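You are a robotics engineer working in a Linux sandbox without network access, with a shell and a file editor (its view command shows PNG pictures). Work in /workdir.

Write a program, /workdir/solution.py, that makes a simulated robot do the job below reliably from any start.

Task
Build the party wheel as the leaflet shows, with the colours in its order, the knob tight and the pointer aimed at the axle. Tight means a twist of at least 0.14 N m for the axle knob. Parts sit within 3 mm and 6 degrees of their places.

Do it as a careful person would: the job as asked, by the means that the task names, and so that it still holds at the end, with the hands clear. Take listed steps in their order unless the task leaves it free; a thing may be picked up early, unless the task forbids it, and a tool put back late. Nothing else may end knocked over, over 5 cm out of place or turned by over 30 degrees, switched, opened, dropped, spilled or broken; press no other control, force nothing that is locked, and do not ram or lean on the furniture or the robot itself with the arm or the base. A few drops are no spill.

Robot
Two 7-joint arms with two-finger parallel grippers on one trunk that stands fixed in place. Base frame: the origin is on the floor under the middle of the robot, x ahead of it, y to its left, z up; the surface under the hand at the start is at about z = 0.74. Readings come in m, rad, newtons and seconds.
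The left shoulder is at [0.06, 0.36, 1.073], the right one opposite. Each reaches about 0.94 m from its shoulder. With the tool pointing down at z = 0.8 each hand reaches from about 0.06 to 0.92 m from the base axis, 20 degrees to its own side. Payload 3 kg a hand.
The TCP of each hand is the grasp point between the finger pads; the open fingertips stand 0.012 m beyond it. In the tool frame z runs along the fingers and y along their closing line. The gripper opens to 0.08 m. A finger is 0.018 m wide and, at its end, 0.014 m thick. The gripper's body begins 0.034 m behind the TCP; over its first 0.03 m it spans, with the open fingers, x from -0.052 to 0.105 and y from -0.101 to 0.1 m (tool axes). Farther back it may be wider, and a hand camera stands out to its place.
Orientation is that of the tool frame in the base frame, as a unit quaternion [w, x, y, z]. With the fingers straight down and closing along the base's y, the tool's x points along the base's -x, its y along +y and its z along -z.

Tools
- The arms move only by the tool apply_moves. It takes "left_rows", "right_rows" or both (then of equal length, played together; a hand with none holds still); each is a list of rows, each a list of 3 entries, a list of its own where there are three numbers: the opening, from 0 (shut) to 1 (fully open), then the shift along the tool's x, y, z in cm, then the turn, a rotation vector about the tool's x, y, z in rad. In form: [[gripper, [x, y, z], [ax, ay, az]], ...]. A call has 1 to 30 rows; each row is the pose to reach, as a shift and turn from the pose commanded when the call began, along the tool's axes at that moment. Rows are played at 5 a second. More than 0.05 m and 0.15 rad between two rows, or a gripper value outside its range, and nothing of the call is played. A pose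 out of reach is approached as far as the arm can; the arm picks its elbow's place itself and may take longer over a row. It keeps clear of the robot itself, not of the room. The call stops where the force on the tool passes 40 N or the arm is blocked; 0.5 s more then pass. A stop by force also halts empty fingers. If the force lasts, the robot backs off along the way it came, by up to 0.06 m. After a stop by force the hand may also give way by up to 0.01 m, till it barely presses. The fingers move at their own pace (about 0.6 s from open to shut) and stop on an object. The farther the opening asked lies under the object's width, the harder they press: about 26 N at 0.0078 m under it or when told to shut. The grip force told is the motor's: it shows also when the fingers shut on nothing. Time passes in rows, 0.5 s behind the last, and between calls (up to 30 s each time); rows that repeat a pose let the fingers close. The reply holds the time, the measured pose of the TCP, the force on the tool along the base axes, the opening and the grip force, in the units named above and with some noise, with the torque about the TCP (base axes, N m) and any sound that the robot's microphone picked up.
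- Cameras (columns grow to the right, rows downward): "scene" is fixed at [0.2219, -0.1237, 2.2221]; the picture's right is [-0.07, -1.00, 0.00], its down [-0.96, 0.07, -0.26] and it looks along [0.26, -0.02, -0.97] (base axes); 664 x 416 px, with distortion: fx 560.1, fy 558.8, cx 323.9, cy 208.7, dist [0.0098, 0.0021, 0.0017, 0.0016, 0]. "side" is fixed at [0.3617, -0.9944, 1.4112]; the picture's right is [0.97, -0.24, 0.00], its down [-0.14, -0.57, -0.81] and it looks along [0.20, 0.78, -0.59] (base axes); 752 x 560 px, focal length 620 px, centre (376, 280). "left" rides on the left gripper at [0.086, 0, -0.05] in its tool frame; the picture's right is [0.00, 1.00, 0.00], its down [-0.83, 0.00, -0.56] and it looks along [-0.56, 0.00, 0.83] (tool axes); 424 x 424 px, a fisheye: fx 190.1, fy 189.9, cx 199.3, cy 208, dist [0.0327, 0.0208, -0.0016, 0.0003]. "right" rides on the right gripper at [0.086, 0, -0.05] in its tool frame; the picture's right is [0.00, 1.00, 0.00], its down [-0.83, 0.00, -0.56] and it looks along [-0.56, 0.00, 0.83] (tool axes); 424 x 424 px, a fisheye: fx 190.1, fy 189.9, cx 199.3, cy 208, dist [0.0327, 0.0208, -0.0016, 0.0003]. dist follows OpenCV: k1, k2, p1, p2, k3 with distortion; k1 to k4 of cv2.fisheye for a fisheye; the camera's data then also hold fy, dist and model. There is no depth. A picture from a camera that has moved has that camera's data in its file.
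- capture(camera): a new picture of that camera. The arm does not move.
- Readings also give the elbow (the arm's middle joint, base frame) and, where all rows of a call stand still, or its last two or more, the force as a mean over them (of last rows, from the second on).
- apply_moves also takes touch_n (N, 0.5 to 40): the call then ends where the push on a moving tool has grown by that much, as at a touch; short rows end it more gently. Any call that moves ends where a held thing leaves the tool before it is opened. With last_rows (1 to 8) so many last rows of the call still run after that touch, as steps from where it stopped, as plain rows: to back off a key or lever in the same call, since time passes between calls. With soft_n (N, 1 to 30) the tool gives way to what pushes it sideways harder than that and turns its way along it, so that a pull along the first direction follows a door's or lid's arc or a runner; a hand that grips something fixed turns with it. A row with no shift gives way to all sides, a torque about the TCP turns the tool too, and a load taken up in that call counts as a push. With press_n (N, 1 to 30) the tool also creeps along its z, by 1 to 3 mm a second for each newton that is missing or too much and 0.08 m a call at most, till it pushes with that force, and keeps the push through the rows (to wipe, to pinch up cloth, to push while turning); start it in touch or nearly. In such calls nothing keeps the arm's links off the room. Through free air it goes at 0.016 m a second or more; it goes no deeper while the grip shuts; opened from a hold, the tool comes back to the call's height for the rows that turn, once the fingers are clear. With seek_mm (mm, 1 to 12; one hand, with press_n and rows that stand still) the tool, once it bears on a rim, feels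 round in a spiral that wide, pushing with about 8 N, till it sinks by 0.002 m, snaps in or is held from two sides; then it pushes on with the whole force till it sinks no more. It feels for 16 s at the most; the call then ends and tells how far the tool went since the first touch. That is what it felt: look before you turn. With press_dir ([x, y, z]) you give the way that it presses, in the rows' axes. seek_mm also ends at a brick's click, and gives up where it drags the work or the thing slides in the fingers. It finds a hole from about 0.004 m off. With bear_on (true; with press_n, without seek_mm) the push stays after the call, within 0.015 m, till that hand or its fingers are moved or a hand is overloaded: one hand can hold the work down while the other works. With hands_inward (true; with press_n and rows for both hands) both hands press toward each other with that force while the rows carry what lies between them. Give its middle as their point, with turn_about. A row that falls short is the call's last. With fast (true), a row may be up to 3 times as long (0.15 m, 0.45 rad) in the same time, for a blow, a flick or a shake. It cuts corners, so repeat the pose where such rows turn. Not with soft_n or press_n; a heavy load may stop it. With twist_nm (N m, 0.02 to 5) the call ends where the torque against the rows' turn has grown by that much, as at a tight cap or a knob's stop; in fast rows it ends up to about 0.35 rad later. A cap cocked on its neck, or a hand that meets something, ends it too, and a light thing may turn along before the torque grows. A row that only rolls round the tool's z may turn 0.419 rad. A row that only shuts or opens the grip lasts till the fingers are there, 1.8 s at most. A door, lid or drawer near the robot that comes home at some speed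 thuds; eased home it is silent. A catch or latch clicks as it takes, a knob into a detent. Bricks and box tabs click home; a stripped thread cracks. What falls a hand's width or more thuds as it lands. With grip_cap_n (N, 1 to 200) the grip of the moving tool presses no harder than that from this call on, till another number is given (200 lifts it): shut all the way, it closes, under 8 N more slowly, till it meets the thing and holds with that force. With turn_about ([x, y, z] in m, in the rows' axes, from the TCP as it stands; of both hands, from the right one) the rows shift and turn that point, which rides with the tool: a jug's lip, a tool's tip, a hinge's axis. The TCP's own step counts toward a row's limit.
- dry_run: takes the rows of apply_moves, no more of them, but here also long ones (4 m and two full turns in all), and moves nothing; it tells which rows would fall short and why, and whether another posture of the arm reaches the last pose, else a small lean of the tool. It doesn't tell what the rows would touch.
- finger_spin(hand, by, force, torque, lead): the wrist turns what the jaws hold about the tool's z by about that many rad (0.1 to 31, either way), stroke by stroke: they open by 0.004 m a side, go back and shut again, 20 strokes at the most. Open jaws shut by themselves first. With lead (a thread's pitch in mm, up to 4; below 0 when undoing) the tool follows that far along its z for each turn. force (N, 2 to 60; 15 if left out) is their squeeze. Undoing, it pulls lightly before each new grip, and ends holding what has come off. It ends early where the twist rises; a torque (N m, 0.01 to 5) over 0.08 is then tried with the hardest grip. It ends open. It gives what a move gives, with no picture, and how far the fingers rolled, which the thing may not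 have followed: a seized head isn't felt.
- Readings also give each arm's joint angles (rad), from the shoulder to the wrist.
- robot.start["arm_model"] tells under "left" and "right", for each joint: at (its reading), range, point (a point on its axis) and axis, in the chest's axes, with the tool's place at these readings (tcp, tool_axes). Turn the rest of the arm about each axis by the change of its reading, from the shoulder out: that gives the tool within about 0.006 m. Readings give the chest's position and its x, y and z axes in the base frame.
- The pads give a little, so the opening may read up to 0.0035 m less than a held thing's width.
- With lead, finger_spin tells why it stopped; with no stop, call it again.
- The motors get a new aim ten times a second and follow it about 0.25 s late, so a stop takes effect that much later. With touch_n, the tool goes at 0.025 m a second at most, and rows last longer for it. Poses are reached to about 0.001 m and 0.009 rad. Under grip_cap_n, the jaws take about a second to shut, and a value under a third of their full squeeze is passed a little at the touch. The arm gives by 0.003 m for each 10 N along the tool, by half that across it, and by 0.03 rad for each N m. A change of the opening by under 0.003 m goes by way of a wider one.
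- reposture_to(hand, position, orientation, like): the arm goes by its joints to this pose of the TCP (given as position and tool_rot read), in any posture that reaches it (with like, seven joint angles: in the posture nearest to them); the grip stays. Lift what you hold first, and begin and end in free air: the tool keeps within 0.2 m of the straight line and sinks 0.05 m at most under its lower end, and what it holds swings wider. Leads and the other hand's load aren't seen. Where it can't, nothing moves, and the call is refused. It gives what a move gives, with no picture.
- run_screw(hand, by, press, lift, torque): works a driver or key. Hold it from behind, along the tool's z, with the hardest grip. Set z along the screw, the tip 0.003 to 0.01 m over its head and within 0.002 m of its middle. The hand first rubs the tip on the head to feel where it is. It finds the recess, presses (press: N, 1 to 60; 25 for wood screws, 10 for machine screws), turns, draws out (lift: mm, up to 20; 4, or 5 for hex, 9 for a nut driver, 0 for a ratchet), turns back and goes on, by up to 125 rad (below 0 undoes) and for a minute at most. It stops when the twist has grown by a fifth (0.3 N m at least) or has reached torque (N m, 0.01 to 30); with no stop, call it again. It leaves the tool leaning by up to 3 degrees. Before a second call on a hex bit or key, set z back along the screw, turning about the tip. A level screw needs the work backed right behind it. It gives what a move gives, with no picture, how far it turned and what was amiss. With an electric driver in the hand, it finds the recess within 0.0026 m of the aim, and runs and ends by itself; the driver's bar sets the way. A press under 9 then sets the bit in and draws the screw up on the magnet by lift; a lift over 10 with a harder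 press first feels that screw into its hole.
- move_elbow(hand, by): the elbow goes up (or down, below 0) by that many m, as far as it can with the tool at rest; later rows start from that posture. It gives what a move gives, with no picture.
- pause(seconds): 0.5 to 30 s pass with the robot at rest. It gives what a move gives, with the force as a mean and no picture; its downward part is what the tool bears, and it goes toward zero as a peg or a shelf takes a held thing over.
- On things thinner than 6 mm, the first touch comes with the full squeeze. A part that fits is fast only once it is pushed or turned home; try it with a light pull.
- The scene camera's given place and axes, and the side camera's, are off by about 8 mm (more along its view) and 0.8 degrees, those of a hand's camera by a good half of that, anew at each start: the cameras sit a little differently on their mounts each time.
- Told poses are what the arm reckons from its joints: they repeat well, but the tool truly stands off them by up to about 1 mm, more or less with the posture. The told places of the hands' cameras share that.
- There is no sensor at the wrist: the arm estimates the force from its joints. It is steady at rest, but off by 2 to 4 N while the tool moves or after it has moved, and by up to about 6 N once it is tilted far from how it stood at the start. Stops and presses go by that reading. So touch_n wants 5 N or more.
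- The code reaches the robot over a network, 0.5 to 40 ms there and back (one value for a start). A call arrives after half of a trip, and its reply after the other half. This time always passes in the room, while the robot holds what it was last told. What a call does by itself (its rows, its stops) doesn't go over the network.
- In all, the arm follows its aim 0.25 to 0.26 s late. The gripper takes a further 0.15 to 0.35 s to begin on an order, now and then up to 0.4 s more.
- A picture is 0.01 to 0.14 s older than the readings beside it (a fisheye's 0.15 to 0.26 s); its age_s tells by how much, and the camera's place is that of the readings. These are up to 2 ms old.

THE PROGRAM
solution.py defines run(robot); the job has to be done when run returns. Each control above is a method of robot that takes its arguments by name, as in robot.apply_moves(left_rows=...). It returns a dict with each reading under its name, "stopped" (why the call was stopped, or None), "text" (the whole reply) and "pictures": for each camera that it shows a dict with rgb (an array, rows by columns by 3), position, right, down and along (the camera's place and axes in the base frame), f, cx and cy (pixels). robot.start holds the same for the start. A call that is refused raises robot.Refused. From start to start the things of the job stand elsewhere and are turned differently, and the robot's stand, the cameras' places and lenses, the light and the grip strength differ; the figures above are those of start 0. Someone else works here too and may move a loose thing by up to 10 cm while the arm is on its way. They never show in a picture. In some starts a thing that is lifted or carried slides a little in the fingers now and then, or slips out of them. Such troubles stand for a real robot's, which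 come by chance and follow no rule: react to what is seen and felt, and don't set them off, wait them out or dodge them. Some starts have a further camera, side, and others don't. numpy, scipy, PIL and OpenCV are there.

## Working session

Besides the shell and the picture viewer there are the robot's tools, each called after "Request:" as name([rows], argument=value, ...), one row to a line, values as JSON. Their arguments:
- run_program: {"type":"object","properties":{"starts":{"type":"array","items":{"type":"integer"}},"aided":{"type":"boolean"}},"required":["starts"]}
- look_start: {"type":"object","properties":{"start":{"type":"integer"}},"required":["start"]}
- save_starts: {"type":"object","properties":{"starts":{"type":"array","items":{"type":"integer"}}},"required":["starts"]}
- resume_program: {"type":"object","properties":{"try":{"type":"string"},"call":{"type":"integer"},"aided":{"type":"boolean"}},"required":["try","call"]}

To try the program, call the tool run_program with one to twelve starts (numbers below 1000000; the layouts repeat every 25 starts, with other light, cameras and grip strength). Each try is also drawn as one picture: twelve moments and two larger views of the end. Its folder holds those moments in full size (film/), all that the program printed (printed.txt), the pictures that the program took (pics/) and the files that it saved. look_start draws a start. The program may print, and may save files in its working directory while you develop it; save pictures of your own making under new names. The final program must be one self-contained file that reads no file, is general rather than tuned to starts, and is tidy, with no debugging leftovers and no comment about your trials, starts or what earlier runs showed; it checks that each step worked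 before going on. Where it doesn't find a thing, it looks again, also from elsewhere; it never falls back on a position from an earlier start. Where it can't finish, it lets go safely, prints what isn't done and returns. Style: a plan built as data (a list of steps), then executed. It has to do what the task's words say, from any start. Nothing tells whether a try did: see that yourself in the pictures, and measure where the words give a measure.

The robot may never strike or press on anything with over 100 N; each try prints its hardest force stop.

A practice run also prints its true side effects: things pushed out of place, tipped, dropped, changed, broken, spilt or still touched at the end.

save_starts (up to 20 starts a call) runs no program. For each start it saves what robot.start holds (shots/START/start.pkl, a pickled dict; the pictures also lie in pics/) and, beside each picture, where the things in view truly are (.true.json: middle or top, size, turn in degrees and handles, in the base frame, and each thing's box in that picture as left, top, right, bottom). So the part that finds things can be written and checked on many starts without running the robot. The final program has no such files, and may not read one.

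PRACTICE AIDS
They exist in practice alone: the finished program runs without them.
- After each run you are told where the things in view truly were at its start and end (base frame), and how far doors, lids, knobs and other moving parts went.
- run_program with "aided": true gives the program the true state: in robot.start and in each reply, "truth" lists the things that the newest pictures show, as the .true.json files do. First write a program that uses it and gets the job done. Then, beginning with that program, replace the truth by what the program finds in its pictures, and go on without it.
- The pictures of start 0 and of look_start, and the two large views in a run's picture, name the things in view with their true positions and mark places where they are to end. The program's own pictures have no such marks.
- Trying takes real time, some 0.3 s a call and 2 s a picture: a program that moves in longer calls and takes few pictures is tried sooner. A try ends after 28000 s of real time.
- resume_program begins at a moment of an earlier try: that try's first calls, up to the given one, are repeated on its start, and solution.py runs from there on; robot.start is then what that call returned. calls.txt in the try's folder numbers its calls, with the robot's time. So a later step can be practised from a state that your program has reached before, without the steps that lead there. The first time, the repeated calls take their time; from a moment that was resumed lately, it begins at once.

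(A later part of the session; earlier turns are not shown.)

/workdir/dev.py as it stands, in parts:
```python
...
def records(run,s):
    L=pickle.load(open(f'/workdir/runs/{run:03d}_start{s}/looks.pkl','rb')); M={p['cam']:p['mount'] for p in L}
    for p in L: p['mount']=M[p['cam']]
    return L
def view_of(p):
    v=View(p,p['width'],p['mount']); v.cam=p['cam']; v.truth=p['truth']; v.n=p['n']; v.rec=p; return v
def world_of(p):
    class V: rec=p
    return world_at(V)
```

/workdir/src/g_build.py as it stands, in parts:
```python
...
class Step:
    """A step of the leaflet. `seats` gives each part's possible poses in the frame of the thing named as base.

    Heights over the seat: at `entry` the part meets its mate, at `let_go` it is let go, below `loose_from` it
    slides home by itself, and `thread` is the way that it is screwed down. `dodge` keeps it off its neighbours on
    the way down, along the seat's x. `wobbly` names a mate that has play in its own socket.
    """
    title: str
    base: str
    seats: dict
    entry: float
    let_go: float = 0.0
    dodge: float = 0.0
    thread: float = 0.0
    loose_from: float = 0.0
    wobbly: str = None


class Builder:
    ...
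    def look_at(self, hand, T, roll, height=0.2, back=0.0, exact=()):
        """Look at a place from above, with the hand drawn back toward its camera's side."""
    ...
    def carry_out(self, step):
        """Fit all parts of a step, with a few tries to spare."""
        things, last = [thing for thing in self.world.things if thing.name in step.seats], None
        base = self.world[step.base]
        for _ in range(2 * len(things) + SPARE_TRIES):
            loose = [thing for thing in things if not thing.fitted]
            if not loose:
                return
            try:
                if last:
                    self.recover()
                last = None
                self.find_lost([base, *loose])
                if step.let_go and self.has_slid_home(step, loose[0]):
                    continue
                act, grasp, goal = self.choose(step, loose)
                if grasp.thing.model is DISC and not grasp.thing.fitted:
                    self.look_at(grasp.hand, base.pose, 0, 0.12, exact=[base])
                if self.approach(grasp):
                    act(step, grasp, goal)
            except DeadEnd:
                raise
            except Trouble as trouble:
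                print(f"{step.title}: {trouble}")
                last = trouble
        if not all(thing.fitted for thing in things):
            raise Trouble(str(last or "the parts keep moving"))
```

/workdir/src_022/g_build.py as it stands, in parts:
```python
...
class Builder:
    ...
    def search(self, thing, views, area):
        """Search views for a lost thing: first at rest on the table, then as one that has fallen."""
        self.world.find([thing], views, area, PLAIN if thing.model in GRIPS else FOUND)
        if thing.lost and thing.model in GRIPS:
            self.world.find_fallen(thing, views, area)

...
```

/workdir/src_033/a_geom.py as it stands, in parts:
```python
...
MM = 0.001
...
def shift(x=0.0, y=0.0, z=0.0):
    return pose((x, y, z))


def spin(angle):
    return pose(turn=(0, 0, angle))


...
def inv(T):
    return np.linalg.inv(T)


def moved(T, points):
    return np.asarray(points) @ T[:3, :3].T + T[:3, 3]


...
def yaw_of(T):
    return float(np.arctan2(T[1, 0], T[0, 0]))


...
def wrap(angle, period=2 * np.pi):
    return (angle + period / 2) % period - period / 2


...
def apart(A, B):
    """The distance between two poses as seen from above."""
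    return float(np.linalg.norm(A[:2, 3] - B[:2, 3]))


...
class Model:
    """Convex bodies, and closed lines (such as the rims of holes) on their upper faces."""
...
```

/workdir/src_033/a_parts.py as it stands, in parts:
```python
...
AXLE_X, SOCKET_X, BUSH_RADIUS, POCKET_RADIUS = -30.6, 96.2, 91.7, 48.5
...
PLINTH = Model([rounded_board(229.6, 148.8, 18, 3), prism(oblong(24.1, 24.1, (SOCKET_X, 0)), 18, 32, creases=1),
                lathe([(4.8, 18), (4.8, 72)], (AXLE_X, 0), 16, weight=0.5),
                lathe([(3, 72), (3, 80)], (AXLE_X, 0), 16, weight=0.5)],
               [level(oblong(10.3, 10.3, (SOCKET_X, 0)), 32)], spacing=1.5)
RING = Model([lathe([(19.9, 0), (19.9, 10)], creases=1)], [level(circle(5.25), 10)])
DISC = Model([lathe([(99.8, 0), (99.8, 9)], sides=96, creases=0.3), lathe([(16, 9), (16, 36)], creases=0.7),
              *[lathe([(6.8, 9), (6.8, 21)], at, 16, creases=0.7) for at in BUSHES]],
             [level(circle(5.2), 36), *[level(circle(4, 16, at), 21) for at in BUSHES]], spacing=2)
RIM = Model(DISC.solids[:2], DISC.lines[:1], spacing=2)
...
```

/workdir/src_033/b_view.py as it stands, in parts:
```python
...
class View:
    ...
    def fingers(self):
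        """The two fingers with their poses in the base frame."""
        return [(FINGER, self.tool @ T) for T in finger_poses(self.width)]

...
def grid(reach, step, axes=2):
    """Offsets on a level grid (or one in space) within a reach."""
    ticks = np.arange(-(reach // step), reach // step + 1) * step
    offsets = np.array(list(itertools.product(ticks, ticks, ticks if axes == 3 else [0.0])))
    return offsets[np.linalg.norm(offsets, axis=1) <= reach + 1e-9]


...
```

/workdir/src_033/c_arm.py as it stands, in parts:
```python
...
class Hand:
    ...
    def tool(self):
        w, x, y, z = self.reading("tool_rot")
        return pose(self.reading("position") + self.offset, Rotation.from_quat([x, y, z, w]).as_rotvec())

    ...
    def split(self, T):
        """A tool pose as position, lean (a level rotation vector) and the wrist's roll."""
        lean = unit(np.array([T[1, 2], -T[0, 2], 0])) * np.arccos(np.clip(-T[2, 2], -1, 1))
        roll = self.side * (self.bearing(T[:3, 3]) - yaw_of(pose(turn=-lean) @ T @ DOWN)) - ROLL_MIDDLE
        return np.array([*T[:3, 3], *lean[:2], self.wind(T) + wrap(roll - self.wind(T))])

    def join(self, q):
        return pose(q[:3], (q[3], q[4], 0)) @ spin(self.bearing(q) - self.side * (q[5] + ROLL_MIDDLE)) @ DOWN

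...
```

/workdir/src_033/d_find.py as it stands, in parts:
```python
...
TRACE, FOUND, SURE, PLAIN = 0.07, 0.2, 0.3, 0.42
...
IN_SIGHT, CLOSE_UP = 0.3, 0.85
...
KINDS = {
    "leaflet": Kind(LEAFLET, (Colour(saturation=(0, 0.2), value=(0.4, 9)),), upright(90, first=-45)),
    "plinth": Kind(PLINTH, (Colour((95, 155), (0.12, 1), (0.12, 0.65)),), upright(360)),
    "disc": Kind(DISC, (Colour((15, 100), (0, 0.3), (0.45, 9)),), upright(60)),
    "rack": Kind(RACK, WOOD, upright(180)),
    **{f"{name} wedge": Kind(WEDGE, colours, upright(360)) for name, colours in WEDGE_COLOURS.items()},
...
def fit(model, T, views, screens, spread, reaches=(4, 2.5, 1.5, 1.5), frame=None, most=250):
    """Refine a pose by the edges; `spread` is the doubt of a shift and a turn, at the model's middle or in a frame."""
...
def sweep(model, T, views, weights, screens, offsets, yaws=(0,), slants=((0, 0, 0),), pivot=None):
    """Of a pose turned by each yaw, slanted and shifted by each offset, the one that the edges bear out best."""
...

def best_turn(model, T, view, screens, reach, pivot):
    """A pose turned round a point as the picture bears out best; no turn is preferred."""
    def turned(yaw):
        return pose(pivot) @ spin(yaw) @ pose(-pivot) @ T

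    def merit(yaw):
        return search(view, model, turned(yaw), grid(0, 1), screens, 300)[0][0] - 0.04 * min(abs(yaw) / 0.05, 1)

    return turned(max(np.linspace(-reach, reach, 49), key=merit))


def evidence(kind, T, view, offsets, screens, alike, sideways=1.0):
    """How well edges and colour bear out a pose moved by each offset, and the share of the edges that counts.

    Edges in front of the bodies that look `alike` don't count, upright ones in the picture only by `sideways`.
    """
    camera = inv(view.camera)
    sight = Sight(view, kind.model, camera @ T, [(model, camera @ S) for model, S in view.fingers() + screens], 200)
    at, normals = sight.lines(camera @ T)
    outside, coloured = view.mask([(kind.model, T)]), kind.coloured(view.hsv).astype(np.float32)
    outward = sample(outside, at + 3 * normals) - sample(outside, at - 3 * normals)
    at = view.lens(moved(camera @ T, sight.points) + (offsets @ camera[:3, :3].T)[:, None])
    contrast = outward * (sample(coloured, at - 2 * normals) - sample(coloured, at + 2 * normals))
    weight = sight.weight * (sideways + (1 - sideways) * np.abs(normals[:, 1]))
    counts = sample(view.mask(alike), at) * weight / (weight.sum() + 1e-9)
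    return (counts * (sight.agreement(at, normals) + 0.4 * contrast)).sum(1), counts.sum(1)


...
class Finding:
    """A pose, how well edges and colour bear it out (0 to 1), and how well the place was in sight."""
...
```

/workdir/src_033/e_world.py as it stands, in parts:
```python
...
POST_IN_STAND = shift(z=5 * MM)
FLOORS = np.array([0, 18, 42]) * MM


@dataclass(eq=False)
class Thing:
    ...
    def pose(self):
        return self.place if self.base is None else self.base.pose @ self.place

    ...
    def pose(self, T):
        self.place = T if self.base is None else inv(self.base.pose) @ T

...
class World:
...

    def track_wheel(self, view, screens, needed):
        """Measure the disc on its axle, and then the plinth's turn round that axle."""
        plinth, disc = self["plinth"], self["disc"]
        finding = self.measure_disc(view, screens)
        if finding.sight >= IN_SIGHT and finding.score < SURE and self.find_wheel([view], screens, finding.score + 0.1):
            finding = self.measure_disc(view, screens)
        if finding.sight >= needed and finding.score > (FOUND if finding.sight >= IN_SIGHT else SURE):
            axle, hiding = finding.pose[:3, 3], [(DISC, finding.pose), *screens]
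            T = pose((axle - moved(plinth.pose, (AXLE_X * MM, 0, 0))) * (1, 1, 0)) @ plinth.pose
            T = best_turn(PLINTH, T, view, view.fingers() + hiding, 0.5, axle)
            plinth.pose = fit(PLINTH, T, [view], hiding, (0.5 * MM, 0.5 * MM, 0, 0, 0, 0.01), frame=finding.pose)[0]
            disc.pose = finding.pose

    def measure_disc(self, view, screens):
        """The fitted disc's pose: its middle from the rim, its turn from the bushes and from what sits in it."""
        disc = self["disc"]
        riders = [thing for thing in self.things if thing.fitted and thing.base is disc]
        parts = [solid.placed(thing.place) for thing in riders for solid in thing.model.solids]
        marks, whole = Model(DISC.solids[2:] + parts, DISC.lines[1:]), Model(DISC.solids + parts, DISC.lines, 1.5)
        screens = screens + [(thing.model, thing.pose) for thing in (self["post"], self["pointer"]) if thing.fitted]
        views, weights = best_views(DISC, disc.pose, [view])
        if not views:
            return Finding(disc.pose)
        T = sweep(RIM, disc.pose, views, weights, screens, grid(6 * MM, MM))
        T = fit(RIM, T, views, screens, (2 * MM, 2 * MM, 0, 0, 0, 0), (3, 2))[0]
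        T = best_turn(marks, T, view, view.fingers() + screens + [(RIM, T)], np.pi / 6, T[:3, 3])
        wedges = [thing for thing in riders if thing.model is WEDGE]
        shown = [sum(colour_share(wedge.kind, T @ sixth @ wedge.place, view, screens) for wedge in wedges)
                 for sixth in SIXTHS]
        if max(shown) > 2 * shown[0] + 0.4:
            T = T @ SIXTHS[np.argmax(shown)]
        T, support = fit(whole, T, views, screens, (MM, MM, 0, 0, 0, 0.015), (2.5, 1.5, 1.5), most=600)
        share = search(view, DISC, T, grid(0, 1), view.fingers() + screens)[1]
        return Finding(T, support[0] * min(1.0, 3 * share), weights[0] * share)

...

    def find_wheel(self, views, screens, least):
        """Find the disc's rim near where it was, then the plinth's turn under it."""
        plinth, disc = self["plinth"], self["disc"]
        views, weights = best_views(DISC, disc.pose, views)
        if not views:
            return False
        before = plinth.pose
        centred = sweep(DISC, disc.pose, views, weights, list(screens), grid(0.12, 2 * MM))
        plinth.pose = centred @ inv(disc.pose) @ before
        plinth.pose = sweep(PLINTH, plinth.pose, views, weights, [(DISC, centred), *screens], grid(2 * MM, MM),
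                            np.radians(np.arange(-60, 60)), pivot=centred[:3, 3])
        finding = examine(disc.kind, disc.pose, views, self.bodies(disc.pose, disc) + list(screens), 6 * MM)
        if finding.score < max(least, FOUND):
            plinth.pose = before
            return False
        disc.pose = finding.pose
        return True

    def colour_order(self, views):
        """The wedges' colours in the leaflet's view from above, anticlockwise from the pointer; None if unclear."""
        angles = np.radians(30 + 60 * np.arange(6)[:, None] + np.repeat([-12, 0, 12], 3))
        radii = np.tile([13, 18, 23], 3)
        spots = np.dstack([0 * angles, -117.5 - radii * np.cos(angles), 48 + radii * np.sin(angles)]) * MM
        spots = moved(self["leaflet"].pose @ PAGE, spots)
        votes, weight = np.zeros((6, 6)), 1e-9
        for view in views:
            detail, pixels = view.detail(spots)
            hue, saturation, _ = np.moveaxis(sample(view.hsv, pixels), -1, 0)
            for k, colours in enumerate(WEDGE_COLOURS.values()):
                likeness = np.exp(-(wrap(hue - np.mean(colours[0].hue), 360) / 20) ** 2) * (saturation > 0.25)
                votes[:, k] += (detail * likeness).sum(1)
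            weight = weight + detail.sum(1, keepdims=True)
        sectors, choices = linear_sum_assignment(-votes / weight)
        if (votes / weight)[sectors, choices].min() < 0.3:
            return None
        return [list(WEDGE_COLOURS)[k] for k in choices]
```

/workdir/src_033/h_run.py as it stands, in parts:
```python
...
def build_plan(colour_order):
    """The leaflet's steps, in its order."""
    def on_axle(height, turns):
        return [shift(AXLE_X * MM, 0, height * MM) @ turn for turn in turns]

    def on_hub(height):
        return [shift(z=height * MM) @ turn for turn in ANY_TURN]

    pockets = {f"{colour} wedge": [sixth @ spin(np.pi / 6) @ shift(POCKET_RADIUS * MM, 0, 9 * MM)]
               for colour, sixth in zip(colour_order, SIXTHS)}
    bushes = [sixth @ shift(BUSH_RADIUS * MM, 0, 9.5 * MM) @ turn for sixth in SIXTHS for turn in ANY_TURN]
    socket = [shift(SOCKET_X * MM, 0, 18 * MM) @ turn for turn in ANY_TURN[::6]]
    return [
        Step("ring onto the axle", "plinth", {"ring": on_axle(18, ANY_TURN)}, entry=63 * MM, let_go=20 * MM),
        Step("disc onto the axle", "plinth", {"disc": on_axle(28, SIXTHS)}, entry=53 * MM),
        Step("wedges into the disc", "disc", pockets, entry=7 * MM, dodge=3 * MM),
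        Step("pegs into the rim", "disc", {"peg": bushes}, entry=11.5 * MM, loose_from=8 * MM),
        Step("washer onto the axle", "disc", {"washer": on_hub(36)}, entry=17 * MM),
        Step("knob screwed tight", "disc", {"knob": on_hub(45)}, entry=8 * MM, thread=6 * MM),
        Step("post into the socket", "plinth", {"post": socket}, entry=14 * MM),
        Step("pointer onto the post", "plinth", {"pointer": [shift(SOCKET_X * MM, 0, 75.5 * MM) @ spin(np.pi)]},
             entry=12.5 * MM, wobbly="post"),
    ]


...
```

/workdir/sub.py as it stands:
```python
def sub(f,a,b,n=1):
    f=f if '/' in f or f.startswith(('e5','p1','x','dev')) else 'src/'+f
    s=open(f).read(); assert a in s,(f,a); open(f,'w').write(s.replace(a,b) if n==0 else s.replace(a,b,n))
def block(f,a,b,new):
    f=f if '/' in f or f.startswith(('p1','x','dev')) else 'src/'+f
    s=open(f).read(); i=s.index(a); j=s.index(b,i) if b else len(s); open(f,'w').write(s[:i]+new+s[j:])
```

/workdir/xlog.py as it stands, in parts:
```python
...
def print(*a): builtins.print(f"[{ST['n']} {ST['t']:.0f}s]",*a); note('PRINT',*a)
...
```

```bash
cd /workdir && cat > ed1.py <<'E'
from sub import sub, block
sub('src/a_parts.py','''RING = Model(''','''BOARD = Model(PLINTH.solids[:2], PLINTH.lines, spacing=1.5)
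RING = Model(''')
block('src/d_find.py','def best_turn(','def evidence(','''def best_turn(model, T, view, screens, reach, pivot, least_share=0.0):
    """A pose turned round a point as the picture bears out best; no turn is preferred."""
    def turned(yaw):
        return pose(pivot) @ spin(yaw) @ pose(-pivot) @ T

    def merit(yaw):
        support, share = search(view, model, turned(yaw), grid(0, 1), screens, 300)
        return support[0] * (share >= least_share) - 0.04 * min(abs(yaw) / 0.05, 1)

    return turned(max(np.linspace(-reach, reach, 2 * round(np.degrees(reach) / 1.25) + 1), key=merit))


''')
block('src/e_world.py','    def track_wheel(','    def measure_disc(','''    def track_wheel(self, view, screens, needed):
        """Measure the disc on its axle, and then the plinth's turn round that axle."""
        finding = self.measure_disc(view, screens)
        if finding.sight >= IN_SIGHT and finding.score < SURE:
            finding = self.find_wheel(view, screens, max(finding.score + 0.1, FOUND)) or finding
        if finding.sight >= needed and finding.score > (FOUND if finding.sight >= IN_SIGHT else SURE):
            self["plinth"].pose = self.measure_plinth(finding.pose, view, [(DISC, finding.pose), *screens])
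            self["disc"].pose = finding.pose

    def measure_plinth(self, hub, view, screens):
        """The plinth's pose under the disc. Its turn is sought afresh only where its board should show and does not."""
        axle, hiding = hub[:3, 3], view.fingers() + screens
        kept = pose((axle - moved(self["plinth"].pose, (AXLE_X * MM, 0, 0))) * (1, 1, 0)) @ self["plinth"].pose

        def measured(reach, least_share):
            T = best_turn(BOARD, kept, view, hiding, reach, axle, least_share)
            T = fit(PLINTH, T, [view], screens, (0.5 * MM, 0.5 * MM, 0, 0, 0, 0.01), frame=hub)[0]
            support, share = search(view, BOARD, T, grid(0, 1), hiding, 300)
            return Finding(T, support[0], share)

        finding = measured(0.045, 0.0)
        if finding.sight > WELL_SHOWN and finding.score < SURE:
            other = measured(np.pi, WELL_SHOWN)
            finding = other if other.score > max(finding.score + 0.15, SURE) else finding
        return finding.pose if finding.sight > WELL_SHOWN / 2 and finding.score > FOUND else kept

''')
block('src/e_world.py','    def find_wheel(','    def colour_order(','''    def find_wheel(self, view, screens, least):
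        """Look for the fitted disc further off. Returns the finding, or None."""
        plinth, disc = self["plinth"], self["disc"]
        before = plinth.pose
        plinth.pose = sweep(RIM, disc.pose, [view], [1], screens, grid(0.12, 2 * MM)) @ inv(disc.pose) @ before
        finding = self.measure_disc(view, screens)
        plinth.pose = before
        return finding if finding.score > least else None

''')
sub('src/e_world.py','FLOORS = np.array([0, 18, 42]) * MM\n','FLOORS = np.array([0, 18, 42]) * MM\nWELL_SHOWN = 0.24\n')
sub('src/g_build.py','''                if grasp.thing.model is DISC and not grasp.thing.fitted:
                    self.look_at(grasp.hand, base.pose, 0, 0.12, exact=[base])
''','''                if step.glance and act == self.fit_in:
                    self.look_at(grasp.hand, base.pose, 0, step.glance, exact=[base])
''')
sub('src/g_build.py','''    the way down, along the seat's x. `wobbly` names a mate that has play in its own socket.
''','''    the way down, along the seat's x. `wobbly` names a mate that has play in its own socket. With `glance` the
    hand first looks at the base from that height over the table.
''')
sub('src/g_build.py','''    wobbly: str = None
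''','''    wobbly: str = None
    glance: float = 0.0
''')
sub('src/h_run.py','entry=53 * MM),','entry=53 * MM, glance=0.12),')
sub('src/h_run.py','{"post": socket}, entry=14 * MM),','{"post": socket}, entry=14 * MM, glance=0.2),')
E
python ed1.py && cat > r5.py <<'E'
import dev,sys,time
from dev import *
# replay track_wheel through a log, carrying the plinth's pose along
for a in sys.argv[1:]:
    run,s=map(int,a.split(':')); R=records(run,s); P=None; E=[]; wide=[0]; t0=time.time()
    bt=dev.best_turn
    def spy(m,T,v,sc,reach,*k):
        wide[0]+=reach>1; return bt(m,T,v,sc,reach,*k)
    dev.best_turn=spy
    for p in R:
        W=world_of(p)
        if not W['disc'].fitted: continue
        D=W['disc'].pose
        if P is not None: W['plinth'].pose=P; W['disc'].pose=D
        v=view_of(p); h=p['held']; sc=[(KINDS[h[0]].model,v.tool@inv(h[2]))] if h and h[1]==v.cam else []
        W.track_wheel(v,sc,0.15); P=W['plinth'].pose
        tr=[x for x in v.truth if x['name']=='wheel plinth']
        if tr: E.append((p['n'],np.degrees(wrap(yaw_of(P)-np.radians(tr[0]['yaw']),np.pi)),1000*np.linalg.norm(P[:2,3]-tr[0]['centre'][:2])))
    dev.best_turn=bt
    E=np.array(E); print(a,len(E),'wide',wide,'max yaw err %.1f'%abs(E[:,1]).max(),'pos %.1f'%E[:,2].max(),'bad',E[abs(E[:,1])>2.5].round(0).tolist()[:8],'%.0fs'%(time.time()-t0),flush=True)
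E
export OMP_NUM_THREADS=1; timeout 200 python r5.py 33:248 28:220 27:211 33:226 & timeout 200 python r5.py 28:215 28:217 33:238 33:233; wait; free -m
```

```text
28:215 86 wide [4] max yaw err 2.6 pos 4.1 bad [[188.0, 3.0, 4.0], [192.0, 3.0, 4.0]] 26s
33:248 146 wide [3] max yaw err 1.2 pos 6.1 bad [] 50s
28:217 97 wide [0] max yaw err 2.5 pos 2.1 bad [] 26s
28:220 84 wide [0] max yaw err 0.8 pos 2.2 bad [] 24s
33:238 83 wide [0] max yaw err 0.7 pos 2.0 bad [] 25s
33:233 86 wide [0] max yaw err 0.8 pos 1.8 bad [] 24s
27:211 94 wide [5] max yaw err 1.3 pos 2.2 bad [] 34s
33:226 86 wide [0] max yaw err 0.7 pos 2.2 bad [] 20s
               total        used        free      shared  buff/cache   available
Mem:            3984         303        3247          13         655        3680
Swap:              0           0           0
```

```bash
cd /workdir && cat > r6.py <<'E'
import dev,sys,time
from dev import *
rng=np.random.default_rng(0)
for a in sys.argv[1:]:
    run,s=map(int,a.split(':')); R=[p for p in records(run,s) if world_of(p)['disc'].fitted]; res=[]
    for p in R[::7]:
        W=world_of(p); v=view_of(p); h=p['held']; sc=[(KINDS[h[0]].model,v.tool@inv(h[2]))] if h and h[1]==v.cam else []
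        W.track_wheel(v,sc,0.15); P=W['plinth'].pose; D=W['disc'].pose; f=W.measure_disc(v,sc)
        if f.sight<IN_SIGHT: continue
        ang=rng.uniform(0,6.28); d=rng.uniform(0.02,0.09); turn=rng.uniform(-.5,.5)
        W['plinth'].pose=shift(d*np.cos(ang),d*np.sin(ang))@pose(D[:3,3])@spin(turn)@pose(-D[:3,3])@P
        g=W.measure_disc(v,sc)
        W.track_wheel(v,sc,0.15)
        res.append('%d[s%.2f]:%.0f/%.0f/%.0f'%(p['n'],g.sight,1000*apart(W['disc'].pose,D),np.degrees(wrap(yaw_of(W['disc'].pose)-yaw_of(D))),np.degrees(wrap(yaw_of(W['plinth'].pose)-yaw_of(P)))))
    print(a,' '.join(res),flush=True)
E
export OMP_NUM_THREADS=1; timeout 200 python r6.py 28:220 33:226 & timeout 200 python r6.py 33:238 33:233; wait
```

```text
28:220 68[s0.92]:0/-0/-26 121[s0.25]:77/24/24 173[s0.56]:0/-0/0 201[s0.28]:77/-28/-28 249[s0.65]:0/-0/13 304[s0.67]:0/-0/-0 336[s0.83]:0/0/0
33:238 67[s0.87]:0/0/-0 116[s0.17]:77/24/24 167[s0.66]:0/-0/2 197[s0.60]:0/0/0 248[s0.64]:0/-0/-0 275[s0.59]:0/0/-0 326[s0.65]:0/-0/0
33:233 65[s0.88]:0/-0/-0 115[s1.04]:0/-0/28 224[s1.01]:0/-0/-0 278[s0.93]:0/0/0 306[s0.51]:0/-0/0 361[s0.11]:82/25/25 383[s0.17]:60/-10/-10
33:226 71[s0.91]:0/-0/7 121[s1.05]:0/-0/-0 174[s0.76]:0/0/9 198[s0.91]:0/-0/0 247[s0.53]:0/-0/0 275[s0.92]:0/-0/-0 324[s0.77]:0/-0/-0 381[s0.51]:0/0/-0
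```

```bash
cd /workdir && cat src/a_geom.py src/a_hand.py src/c_arm.py
```

```text
"""Builds the party wheel.

The hand cameras find the parts by fitting simple models to the pictures' edges. The leaflet's steps are then
worked through as a list: take a part, see how it sits in the fingers, fit it, and look whether it sits right.
"""
import itertools
import time
from dataclasses import dataclass, replace
from functools import cached_property, partial

import cv2
import numpy as np
from scipy import ndimage
from scipy.optimize import linear_sum_assignment
from scipy.spatial import ConvexHull
from scipy.spatial.transform import Rotation

MM = 0.001
UP = np.array([0.0, 0.0, 1.0])
TABLE_Z = 0.74


# ---------------------------------------------------------------- poses

def pose(position=(0, 0, 0), turn=(0, 0, 0)):
    """A 4 x 4 pose from a position and a rotation vector."""
    T = np.eye(4)
    T[:3, :3] = cv2.Rodrigues(np.asarray(turn, float))[0]
    T[:3, 3] = position
    return T


def shift(x=0.0, y=0.0, z=0.0):
    return pose((x, y, z))


def spin(angle):
    return pose(turn=(0, 0, angle))


def pitch(angle):
    return pose(turn=(0, angle, 0))


def inv(T):
    return np.linalg.inv(T)


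def moved(T, points):
    return np.asarray(points) @ T[:3, :3].T + T[:3, 3]


def turn_of(T):
    return Rotation.from_matrix(T[:3, :3]).as_rotvec()


def yaw_of(T):
    return float(np.arctan2(T[1, 0], T[0, 0]))


def tilt_of(T):
    return float(np.arccos(np.clip(T[2, 2], -1, 1)))


def wrap(angle, period=2 * np.pi):
    return (angle + period / 2) % period - period / 2


def unit(v):
    return v / (np.linalg.norm(v, axis=-1, keepdims=True) + 1e-12)


def swung(a, b):
    """The least turn that takes one direction to another."""
    return pose(turn=unit(np.cross(a, b)) * np.arccos(np.clip(unit(a) @ unit(b), -1, 1)))


def apart(A, B):
    """The distance between two poses as seen from above."""
    return float(np.linalg.norm(A[:2, 3] - B[:2, 3]))


# ---------------------------------------------------------------- shapes

def along_edges(starts, ends, spacing):
    """Evenly spaced points on segments, with the index of each point's segment."""
    counts = np.maximum(1, np.round(np.linalg.norm(ends - starts, axis=1) / spacing)).astype(int)
    index = np.repeat(np.arange(len(counts)), counts)
    share = np.concatenate([(np.arange(n) + 0.5) / n for n in counts])
    return starts[index] + share[:, None] * (ends - starts)[index], index


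def areas(triangles):
    return np.linalg.norm(np.cross(triangles[:, 1] - triangles[:, 0], triangles[:, 2] - triangles[:, 0]), axis=1) / 2


class Solid:
    """A convex body, given by its corners in mm."""

    def __init__(self, corners, weight=1.0, creases=0.5):
        corners = np.asarray(corners, float) * MM
        hull = ConvexHull(corners)
        self.corners = corners[hull.vertices]
        self.planes = hull.equations[np.unique(hull.equations.round(5), axis=0, return_index=True)[1]]
        self.weight, self.creases = weight, creases
        self.middle = np.average(corners[hull.simplices].mean(1), axis=0, weights=areas(corners[hull.simplices]))
        self.radius = np.linalg.norm(self.corners - self.middle, axis=1).max()
        face, k = np.nonzero(hull.neighbors > np.arange(len(hull.neighbors))[:, None])
        one, other = hull.equations[face, :3], hull.equations[hull.neighbors[face, k], :3]
        bent = (one * other).sum(1) < 1 - 1e-6
        self.edges = (corners[hull.simplices[face, (k + 1) % 3]][bent],
                      corners[hull.simplices[face, (k + 2) % 3]][bent], one[bent], other[bent])

    def placed(self, T):
        return Solid(moved(T, self.corners) / MM, self.weight, self.creases)

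    def hides(self, points, eye):
        """Which of the points lie behind this body, seen from the eye."""
        rays = eye - points
        near = np.linalg.norm(np.cross(self.middle - points, unit(rays)), axis=1) < self.radius
        height = points[near] @ self.planes[:, :3].T + self.planes[:, 3] + 0.15 * MM
        rate = rays[near] @ self.planes[:, :3].T + 1e-12
        enter = np.where(rate < 0, -height / rate, 0).max(1, initial=0)
        leave = np.where(rate > 0, -height / rate, 1).min(1, initial=1)
        near[near] = enter < leave
        return near

    def distance(self, points):
        """A lower bound of the points' distance from the body, negative inside it."""
        return (points @ self.planes[:, :3].T + self.planes[:, 3]).max(-1)


def circle(radius, sides=32, at=(0, 0)):
    angles = np.arange(sides) * 2 * np.pi / sides
    return np.c_[np.cos(angles), np.sin(angles)] * radius + at


def oblong(length, width, at=(0, 0)):
    return np.array([(1, 1), (-1, 1), (-1, -1), (1, -1)]) * (length / 2, width / 2) + at


def level(outline, z):
    return np.c_[outline, np.full(len(outline), z)]


def prism(outline, low, high, **kind):
    return Solid(np.r_[level(outline, low), level(outline, high)], **kind)


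def lathe(profile, at=(0, 0), sides=32, **kind):
    return Solid(np.concatenate([level(circle(r, sides, at), z) for r, z in profile]), **kind)


class Model:
    """Convex bodies, and closed lines (such as the rims of holes) on their upper faces."""

    def __init__(self, solids, lines=(), spacing=1.0):
        self.solids, self.lines = solids, lines
        self.corners = np.concatenate([s.corners for s in solids])
        groups = [(*s.edges, s.weight, s.creases) for s in solids]
        for line in lines:
            up = np.tile(UP, (len(line), 1))
            groups.append((line * MM, np.roll(line, 1, 0) * MM, up, up, 1.0, None))
        columns = []
        for starts, ends, one, other, weight, creases in groups:
            points, i = along_edges(starts, ends, spacing * MM)
            sharp = np.ones(len(i)) if creases is None else ((one * other).sum(1)[i] < 0.75) * creases
            columns.append((points, unit(ends - starts)[i], one[i], other[i],
                            np.full(len(i), weight), sharp * weight))
        (self.points, self.tangents, self.one, self.other,
         self.rim_weight, self.crease_weight) = map(np.concatenate, zip(*columns))

    def hides(self, points, eye):
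        return np.any([s.hides(points, eye) for s in self.solids], axis=0)

    def distance(self, points):
        return np.min([s.distance(points) for s in self.solids], axis=0)

    @cached_property
    def cloud(self):
        """The corners, and points a few mm apart on the edges."""
        points = np.r_[self.corners, self.points]
        return points[np.unique(np.round(points / (3 * MM)), axis=0, return_index=True)[1]]

    def outline(self, eye, most):
        """Points on the edges that show from the eye, their tangents and their weights."""
        rays = eye - self.points
        one, other = (self.one * rays).sum(1) > 0, (self.other * rays).sum(1) > 0
        weight = np.where(one != other, self.rim_weight, (one & other) * self.crease_weight)
        i = np.flatnonzero(weight)
        i = i[np.random.default_rng(0).permutation(len(i))[:2 * most]]
        i = i[~self.hides(self.points[i], eye)][:most]
        return self.points[i], self.tangents[i], weight[i]


# ---------------------------------------------------------------- the hand

def slab(side_view, half_depth, **kind):
    """A body of the hand from its (y, z) outline in the tool frame."""
    return Solid([(x, y, z) for x in (-half_depth, half_depth) for y, z in side_view], **kind)


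NOMINAL_MOUNT = shift(0.086, 0, -0.0513) @ pitch(-0.5974) @ spin(np.pi / 2)
FINGER = Model([slab([(0, 9.2), (8.8, 9.2), (0, -6.3), (8.8, -6.3)], 8.75, creases=0),
                slab([(8.8, 9.2), (13.8, 9.2), (8.8, -6.3), (13.8, -6.3)], 8.75, creases=0),
                slab([(7.3, -6.3), (15, -6.3), (17.3, -22), (25.3, -22)], 8.75, creases=0),
                slab([(11.5, -22.5), (25.3, -22.5), (11.5, -33), (25.3, -33)], 8.75, weight=0)], spacing=0.6)
FINGER_TIP, FINGER_HALF = 12.3 * MM, 9 * MM
FINGER_BULK = Model([slab([(0, 12.3), (14.5, 12.3), (0, -7), (15, -7)], 9),
                     slab([(7, -7), (15, -7), (11, -34), (26, -22), (26, -34)], 10)], spacing=10)
PALM = Model([Solid(np.r_[level(oblong(40, 202), -34), level(oblong(66, 206), -100)]),
              prism(oblong(33, 100, (-36, 0)), -100, -45),
              Solid(np.r_[level(oblong(38, 40, (87, 0)), -42), level(oblong(38, 40, (87, 0)), -85),
                          level(oblong(10, 16, (30, 0)), -105)]),
              prism(oblong(100, 206), -150, -100)], spacing=10)
WRIST = Model([prism(np.r_[circle(62, 8), circle(55, 8, (88, 0))], -275, -145)], spacing=15)


def finger_poses(width):
    return [np.diag([1, side, 1, 1.0]) @ shift(y=width / 2) for side in (1, -1)]


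# ---------------------------------------------------------------- the arms

DOWN = np.diag([-1.0, 1.0, -1.0, 1.0])
FULL_WIDTH = 0.08
ARM_LENGTH, WRIST_OFFSET, WRIST_TO_TOOL = 0.7194, 0.088, 0.207
ROLL_MIDDLE, ROLL_REACH = 0.785, 2.7
PICTURE_AGE = 0.35


class Trouble(Exception):
    """A step did not go as it should."""


class DeadEnd(Trouble):
    """A trouble that another try would not mend."""


class Hand:
    """One arm with its gripper and its camera."""

    def __init__(self, robot, readings, name):
        self.robot, self.readings, self.name = robot, readings, name
        self.side = 1 if name == "left" else -1
        self.shoulder = np.asarray(robot.start["chest position"]) + robot.start["arm_model"][name]["point"][0]
        self.mount = NOMINAL_MOUNT
        self.offset = np.zeros(3)
        self.opening = FULL_WIDTH

    def reading(self, what):
        return np.asarray(self.readings[f"{self.name}_{what}"], float)

    @property
    def width(self):
        return float(self.reading("width"))

    @property
    def tool(self):
        w, x, y, z = self.reading("tool_rot")
        return pose(self.reading("position") + self.offset, Rotation.from_quat([x, y, z, w]).as_rotvec())

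    def call(self, control, **arguments):
        try:
            reply = getattr(self.robot, control)(**arguments)
        except self.robot.Refused as refusal:
            raise Trouble(f"{control} was refused: {refusal}") from refusal
        self.readings.update(reply)
        return reply

    def look(self):
        time.sleep(PICTURE_AGE)
        picture = self.call("capture", camera=self.name)["pictures"][self.name]
        view = View(picture, self.width, self.mount)
        self.offset = view.tool[:3, 3] - self.reading("position")
        return view

    def bearing(self, position):
        return np.arctan2(position[1] - self.shoulder[1], position[0] - self.shoulder[0])

    def split(self, T):
        """A tool pose as position, lean (a level rotation vector) and the wrist's roll."""
        lean = unit(np.array([T[1, 2], -T[0, 2], 0])) * np.arccos(np.clip(-T[2, 2], -1, 1))
        roll = self.side * (self.bearing(T[:3, 3]) - yaw_of(pose(turn=-lean) @ T @ DOWN)) - ROLL_MIDDLE
        return np.array([*T[:3, 3], *lean[:2], self.wind(T) + wrap(roll - self.wind(T))])

    def join(self, q):
        return pose(q[:3], (q[3], q[4], 0)) @ spin(self.bearing(q) - self.side * (q[5] + ROLL_MIDDLE)) @ DOWN

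    def to_shoulder(self, T):
        """The way from the wrist to the shoulder, in the tool's axes."""
        return (self.shoulder - T[:3, 3]) @ T[:3, :3] + WRIST_TO_TOOL * UP

    def slack(self, T):
        """How much farther the arm could stretch in this pose; negative where it can't get there."""
        x, y, z = self.to_shoulder(T)
        return ARM_LENGTH - float(np.hypot(z, np.hypot(x, y) - WRIST_OFFSET))

    def wind(self, T):
        """About how far the last joint is turned from the middle of its range in this pose."""
        x, y, _ = self.to_shoulder(T)
        return -wrap(self.side * np.arctan2(y, x) + ROLL_MIDDLE)

    def body(self, T):
        """The palm and the wrist, whose bulk lies toward the shoulder."""
        x, y, _ = self.to_shoulder(T)
        return [(PALM, T), (WRIST, T @ spin(np.arctan2(y, x)))]

    @staticmethod
    def fingers(T, opening):
        return [(FINGER_BULK, T @ F) for F in finger_poses(opening)]

    def route(self, stations, stride=0.045, swing=0.14):
        """Poses a row apart that lead through the stations, without winding up the wrist."""
        here, poses = self.split(self.tool), []
        for station in stations:
            there = self.split(station)
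            line = here + (there - here) * np.linspace(0, 1, 21)[:, None]
            yaws = np.array([self.bearing(q) - self.side * q[5] for q in line])
            turn = np.linalg.norm(there[3:5] - here[3:5]) + 20 * np.abs(np.diff(yaws)).max()
            count = int(max(np.linalg.norm(there[:3] - here[:3]) / stride, turn / swing)) + 1
            poses += [self.join(here + (there - here) * (k + 1) / count) for k in range(count)]
            here = there
        return poses

    def rows(self, poses):
        """Poses as rows from where the tool stands; the turns run on past half a circle."""
        rows, last = [], np.zeros(3)
        for step in inv(self.tool) @ np.array(poses):
            turn = turn_of(step)
            last = min(turn, turn - 2 * np.pi * unit(turn), key=lambda t: np.linalg.norm(t - last))
            rows.append([self.opening / FULL_WIDTH, (100 * step[:3, 3]).tolist(), last.tolist()])
        return {f"{self.name}_rows": rows}

    def reaches(self, *stations):
        return "fall short" not in self.call("dry_run", **self.rows(self.route(stations, 0.3, 1.0)[-30:]))["text"]

    def play(self, poses, **options):
        """Play the poses as rows; returns why the arm stopped early, or None."""
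        for part in np.array_split(np.array(poses), -(-len(poses) // 30)):
            stopped = self.call("apply_moves", **self.rows(part), **options)["stopped"]
            if stopped:
                return stopped
        return None

    def move(self, *stations, stride=0.045):
        poses = self.route(stations, stride)
        stopped = self.play(poses + poses[-1:])
        if stopped:
            raise Trouble(f"the {self.name} arm stopped: {stopped}")
        miss = inv(self.tool) @ poses[-1]
        if np.linalg.norm(miss[:3, 3]) > 0.012 or np.linalg.norm(turn_of(miss)) > 0.08:
            raise Trouble(f"the {self.name} arm fell short")

    def aim(self, goal):
        """Go to a near pose as exactly as the arm can."""
        for _ in range(3):
            self.move(goal, stride=0.02)
            if apart(self.tool, goal) < 0.35 * MM:
                break

    def feel(self, goal, force, stride=0.002):
        """Move slowly until the goal or a touch that comes again. Returns how far above the goal the tool then is."""
        short = np.inf
        for _ in range(4):
            stopped = self.play(self.route([goal], stride), touch_n=force)
            before, short = short, self.tool[2, 3] - goal[2, 3]
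            if not stopped or short < 2.5 * MM or before - short < MM:
                break
        return short

    def grip(self, opening):
        self.opening = opening
        self.play([self.tool])
```

```bash
cd /workdir && cat src/f_plan.py
```

```text
# ---------------------------------------------------------------- choosing grasps and ways

HOVER = shift(z=0.05)
PLAY, LEEWAY = 0.014, 0.0015
LEANS, STEEPEST = np.radians([0, 15, 25, 35, 45, -15, -26]), np.radians(55)
WORK_MIDDLE = np.array([0.55, 0.0, TABLE_Z])
ROOM_LIMITS = np.array([1.1, 0.65])
ANY_TURN = [spin(np.radians(a)) for a in range(0, 360, 15)]


def all_round(width):
    return dict.fromkeys(range(0, 360, 15), width)


# For each part: the point between the pads, and its width for each turn of the hand (mm and degrees).
GRIPS = {RING: ((0, 0, 14.8), all_round(39.8)),
         DISC: ((0, 0, 28), all_round(32)),
         WEDGE: ((-2, 0, 21.7), {0: 9, 180: 9, 90: 18.3, 270: 18.3}),
         PEG: ((0, 0, 27), all_round(11.6)),
         WASHER: ((0, 0, 14.5), all_round(38)),
         KNOB: ((0, 0, 18), all_round(29.4)),
         POST: ((0, 0, 50), dict.fromkeys((0, 90, 180, 270), 15.4)),
         POINTER: ((0, 0, 14.5), {0: 20, 180: 20})}


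class Room:
    """What a hand and its load have to keep clear of."""

    def __init__(self, bodies, leeway=0.0):
        self.leeway = leeway
        self.cloud = np.concatenate([np.zeros((0, 3))] + [moved(T, model.cloud) for model, T in bodies])
        self.large = [(model, inv(T), moved(T, model.corners)) for model, T in bodies
                      if model.solids[0].radius > 0.03]

    def clearance(self, bodies, table=True):
        gaps = [0.03]
        for model, T in bodies:
            corners = moved(T, model.corners)
            low, high = corners.min(0) - 0.03, corners.max(0) + 0.03
            near = self.cloud[((self.cloud > low) & (self.cloud < high)).all(1)]
            gaps.append(model.distance(moved(inv(T), near)).min(initial=1))
            gaps += [m.distance(moved(S, corners)).min() for m, S, bounds in self.large
                     if (bounds.max(0) > low).all() and (bounds.min(0) < high).all()]
            gaps.append((ROOM_LIMITS - corners[:, :2]).min())
            if table:
                gaps.append(corners[:, 2].min() - TABLE_Z)
        return min(gaps)

    def strain(self, hand, T, opening):
        """How awkward a pose is for a hand; infinite where it can't be taken."""
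        slack, wind, across = hand.slack(T), abs(hand.wind(T)), -hand.side * T[1, 3]
        outward, ease = T[:2, 2] @ unit(T[:2, 3] - hand.shoulder[:2]), 50 * self.leeway
        if (slack < 0.005 - self.leeway or wind > ROLL_REACH + ease or across > 0.36 + 5 * self.leeway
                or (T[2, 2] > ease - 0.65 and outward > 0.4 and slack > 0.04)):
            return np.inf
        body, fingers = self.clearance(hand.body(T)), self.clearance(hand.fingers(T, opening), table=False)
        if min(body - 3 * MM, fingers - 1.2 * MM) < -self.leeway:
            return np.inf
        tightness = np.maximum(0, 1 - np.array([slack / 0.05, body / 0.02, fingers / 0.008])) ** 2
        return tightness @ (2, 3, 2) + (wind / 2.5) ** 4 + 3 * max(0, across - 0.1) + 10 * slack * max(0, outward)

    def way(self, hand, goal, load=()):
        """Stations that lead a hand and its load to a goal past everything."""
        def clearance(T):
            return self.clearance(hand.body(T) + hand.fingers(T, hand.opening) + [(m, T @ S) for m, S in load])

        def raised(T, z, back):
            return shift(*(back * unit(hand.shoulder[:2] - T[:2, 3])), max(0, z - T[2, 3])) @ T

        start, ways = hand.tool, []
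        wanted = min(0.02, clearance(start) - MM, clearance(goal) - MM)
        top = max(start[2, 3], goal[2, 3])
        detours = [[raised(start, z, 0), raised(start, z, back), raised(goal, z, back), raised(goal, z, 0), goal]
                   for back in (0, 0.1) for z in (top, top + 0.04, top + 0.1)]
        for stations in [[goal], *detours]:
            stations = [T for T, after in zip(stations, stations[1:] + [None])
                        if after is None or not (np.allclose(T, after) or np.allclose(T, start))]
            poses = hand.route(stations, 0.02)
            if min(hand.slack(T) for T in poses) > min(0.003, hand.slack(start) - MM):
                ways.append((min(clearance(T) for T in poses), stations))
                if ways[-1][0] >= wanted:
                    break
        gap, stations = max(ways, key=lambda way: way[0], default=(-1, None))
        if gap < min(wanted, 5 * MM):
            raise Trouble(f"there is no clear way for the {hand.name} hand")
        return stations


@dataclass
class Grasp:
    """A hand's hold on a thing: `grip` is the tool's pose in the thing's frame."""
    thing: Thing
    hand: Hand
    grip: np.ndarray
    width: float
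    cost: float
    play: float = PLAY
    taken: np.ndarray = None

    def sag(self, T):
        """How much lower than at first the thing now hangs in the fingers, when it has this pose."""
        return (T @ (self.grip - self.taken))[2, 3]

    @property
    def opening(self):
        return min(FULL_WIDTH, self.width + self.play)


def tool_pose(tips, closing, lean):
    """The tool's pose with the fingers down to the level of a point, closing along a direction."""
    depth = FINGER_TIP * np.cos(lean) + FINGER_HALF * abs(np.sin(lean))
    return pose(tips + depth * UP) @ spin(np.arctan2(-closing[0], closing[1])) @ DOWN @ pitch(lean)


def grasps(thing, T, hands, room, cramped=False):
    """The ways to take a thing that lies in this pose, easiest first. Cramped ways are tried if there is no other."""
    point, widths = GRIPS[thing.model]
    point, floor = moved(T, np.array(point) * MM), moved(T, thing.model.corners)[:, 2].min()
    play, skews, leans = (PLAY / 2, (0, -5, 5), [*LEANS, STEEPEST]) if cramped else (PLAY, (0,), LEANS)
    own, found = Room([(thing.model, T)]), []
    for (turn, width), skew, lean in itertools.product(widths.items(), skews, leans):
        closing = (T @ spin(np.radians(turn + skew)))[:3, 1]
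        tool = tool_pose(np.r_[point[:2], max(point[2] - FINGER_TIP, floor + 1.5 * MM)], closing, lean)
        if abs(closing[2]) < 0.36 and own.clearance([(PALM, tool)]) > 3 * MM:
            for hand in hands:
                cost = (room.strain(hand, tool, width * MM + play) + abs(lean) * (2 if lean > 0 else 3)
                        + 4 * abs(closing[2]) + 0.05 * abs(skew) + 0.3 * apart(hand.tool, tool))
                found += [Grasp(thing, hand, inv(T) @ tool, width * MM, cost, play)] if cost < np.inf else []
    return sorted(found, key=lambda grasp: grasp.cost) if found or cramped else grasps(thing, T, hands, room, True)


def topples(thing, hands, room):
    """(cost, grasp, goal) for tilting the pointer past its balance, if it stands on its edge."""
    T, middle, found = thing.pose, moved(thing.pose, (0, 0, 5 * MM)), []
    if thing.model is not POINTER or tilt_of(T) < 1.2:
        return found
    for tilt, facing, lean, hand in itertools.product((0.68, -0.68), (1, -1), LEANS, hands):
        tool = tool_pose(middle, facing * T[:3, 2], lean)
        way = pose(middle + 0.026 * UP, tilt * T[:3, 0]) @ pose(-middle)
        cost = sum(room.strain(hand, S, 10 * MM + PLAY) for S in (tool, way @ tool)) + abs(lean)
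        found += [(cost, Grasp(thing, hand, inv(T) @ tool, 10 * MM, cost), way @ T)] if cost < np.inf else []
    return sorted(found, key=lambda topple: topple[0])


def touches(thing, hands, room):
    """The ways to set one fingertip of the open hand on top of a thing, easiest first."""
    body, *rest = thing.model.solids
    corners = moved(thing.pose, body.corners)
    top = corners[corners[:, 2] > corners[:, 2].max() - 0.1 * MM]
    middle = np.r_[centre_of(thing.model, thing.pose)[:2], top[0, 2]]
    spots = [middle, *(middle + 0.75 * (top[np.unique((top[:, :2] @ circle(1, 8).T).argmax(0))] - middle))]
    own, found = Room([(Model(rest), thing.pose)] if rest else []), []
    for spot, turn, lean, side, hand in itertools.product(spots, ANY_TURN, LEANS, (1, -1), hands):
        tip = shift(-FINGER_HALF * np.sign(lean), side * (FULL_WIDTH / 2 + 7 * MM), FINGER_TIP)
        tool = pose(spot) @ turn @ DOWN @ pitch(lean) @ inv(tip)
        cost = room.strain(hand, tool, FULL_WIDTH) + abs(lean) + 20 * np.linalg.norm(spot - middle)
        gap = own.clearance(hand.fingers(tool, FULL_WIDTH), table=False) if cost < np.inf else -1
        if gap > -1.5 * MM:
            found.append(Grasp(thing, hand, inv(thing.pose) @ tool, FULL_WIDTH, cost + 500 * max(0, 3 * MM - gap)))
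    return sorted(found, key=lambda grasp: grasp.cost)


def tows(thing, hands, room):
    """(cost, grasp, goal) for drawing a thing over the table to a place where it can be taken."""
    T, ends, found = thing.pose, [], []
    wanted = min(5 * MM, room.clearance([(thing.model, T)], table=False) - 0.5 * MM)
    for way in level(circle(0.01, 16), 0):
        path = list(itertools.takewhile(lambda S: room.clearance([(thing.model, S)], table=False) > wanted,
                                        (pose(k * way) @ T for k in range(1, 10))))
        if len(path) > 2 and apart(path[-1], pose(WORK_MIDDLE)) < apart(T, pose(WORK_MIDDLE)) + 0.04:
            picks = grasps(thing, path[-1], hands, room)
            ends.append((picks[0].cost if picks else 9 + 20 * apart(path[-1], pose(WORK_MIDDLE)), path))
    for grasp in touches(thing, hands, room)[:12]:
        for cost, path in sorted(ends, key=lambda end: end[0]):
            if all(room.strain(grasp.hand, S @ grasp.grip, FULL_WIDTH) < grasp.cost + 2 for S in path):
                found.append((grasp.cost + cost, grasp, path[-1]))
                break
    return sorted(found, key=lambda tow: tow[0])


def hauls(thing, handle, wheel, others, hands):
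    """(cost, grasp, goal) for sliding the wheel by a part on its axle, away from a thing that lies too close to it."""
    def slid(S, but=None):
        return [(part.model, S @ part.pose) for part in wheel if part is not but]

    around, raised = Room(others + [(thing.model, thing.pose)]), shift(z=4 * MM if handle.model is DISC else 0)
    holds = grasps(handle, raised @ handle.pose, hands, Room(others + slid(np.eye(4), handle)))[:6]
    wanted, found = min(0.015, around.clearance(slid(np.eye(4))[:2], table=False) - MM), []
    for way in level(circle(0.01, 16), 0):
        for k in range(1, 14):
            S = pose(k * way)
            axle = (S @ handle.pose)[:2, 3]
            if around.clearance(slid(S)[:2], table=False) < wanted or (np.abs(axle - (0.55, -0.1)) > (0.15, 0.3)).any():
                break
            picks = grasps(thing, thing.pose, hands, Room(others + slid(S))) if k % 4 == 1 and k > 1 else []
            for hold in holds if picks else []:
                if around.strain(hold.hand, S @ raised @ handle.pose @ hold.grip, hold.opening) < np.inf:
                    grip = inv(handle.pose) @ raised @ handle.pose @ hold.grip
                    found.append((hold.cost + picks[0].cost + 0.4 * k, replace(hold, grip=grip), S @ handle.pose))
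                    break
    return sorted(found, key=lambda haul: haul[0])


class Goals:
    """The poses in which a thing may be put, and how awkward each is with a given grasp."""

    def __init__(self, poses, room, straight=False):
        self.poses, self.room, self.straight, self.known = poses, room, straight, {}

    def ranked(self, grasp):
        """(cost, index) of the goals that can be reached, easiest first."""
        costs = []
        for tool in np.array(self.poses) @ grasp.grip:
            key = (grasp.hand.name, grasp.width, tuple(tool.round(4).ravel()))
                lean = np.arcsin(np.clip(tool[2, 0], -1, 1))
                self.known[key] = (np.inf if self.straight and abs(lean) > 0.1 else
                                   self.room.strain(grasp.hand, tool, grasp.opening) + max(lean, -8 * lean))
            costs.append(self.known[key])
        return sorted((cost, i) for i, cost in enumerate(costs) if cost < np.inf)

    def transfers(self, picks, margin=1.0):
        """(cost, grasp, goal) for the easiest ways to bring a thing to one of the goals."""
        found = []
        for grasp in picks:
            if found and grasp.cost > min(cost for cost, _, _ in found) + margin:
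                break
            found += [(grasp.cost + cost, grasp, self.poses[i]) for cost, i in self.ranked(grasp)[:2]]
        return sorted(found, key=lambda transfer: transfer[0])


def free_spots(model, room, near, count):
    """Places on the open table for a thing, well clear of the others and not far from a pose."""
    spots = [shift(x, y, TABLE_Z) for x in np.arange(0.38, 0.76, 0.04) for y in np.arange(-0.5, 0.37, 0.04)]
    radius = radius_of(model, np.eye(4))
    gaps = [np.linalg.norm(room.cloud[:, :2] - T[:2, 3], axis=1).min(initial=1) - radius for T in spots]
    spots = [(apart(T, near) + 3 * max(0, 0.07 - gap), T) for T, gap in zip(spots, gaps)
             if gap > 0.025 and room.clearance([(model, T)], table=False) > 0.02]
    chosen = []
    for _, T in sorted(spots, key=lambda spot: spot[0]):
        if len(chosen) < count and all(apart(T, other) > 0.07 for other in chosen):
            chosen.append(T)
    return chosen
```

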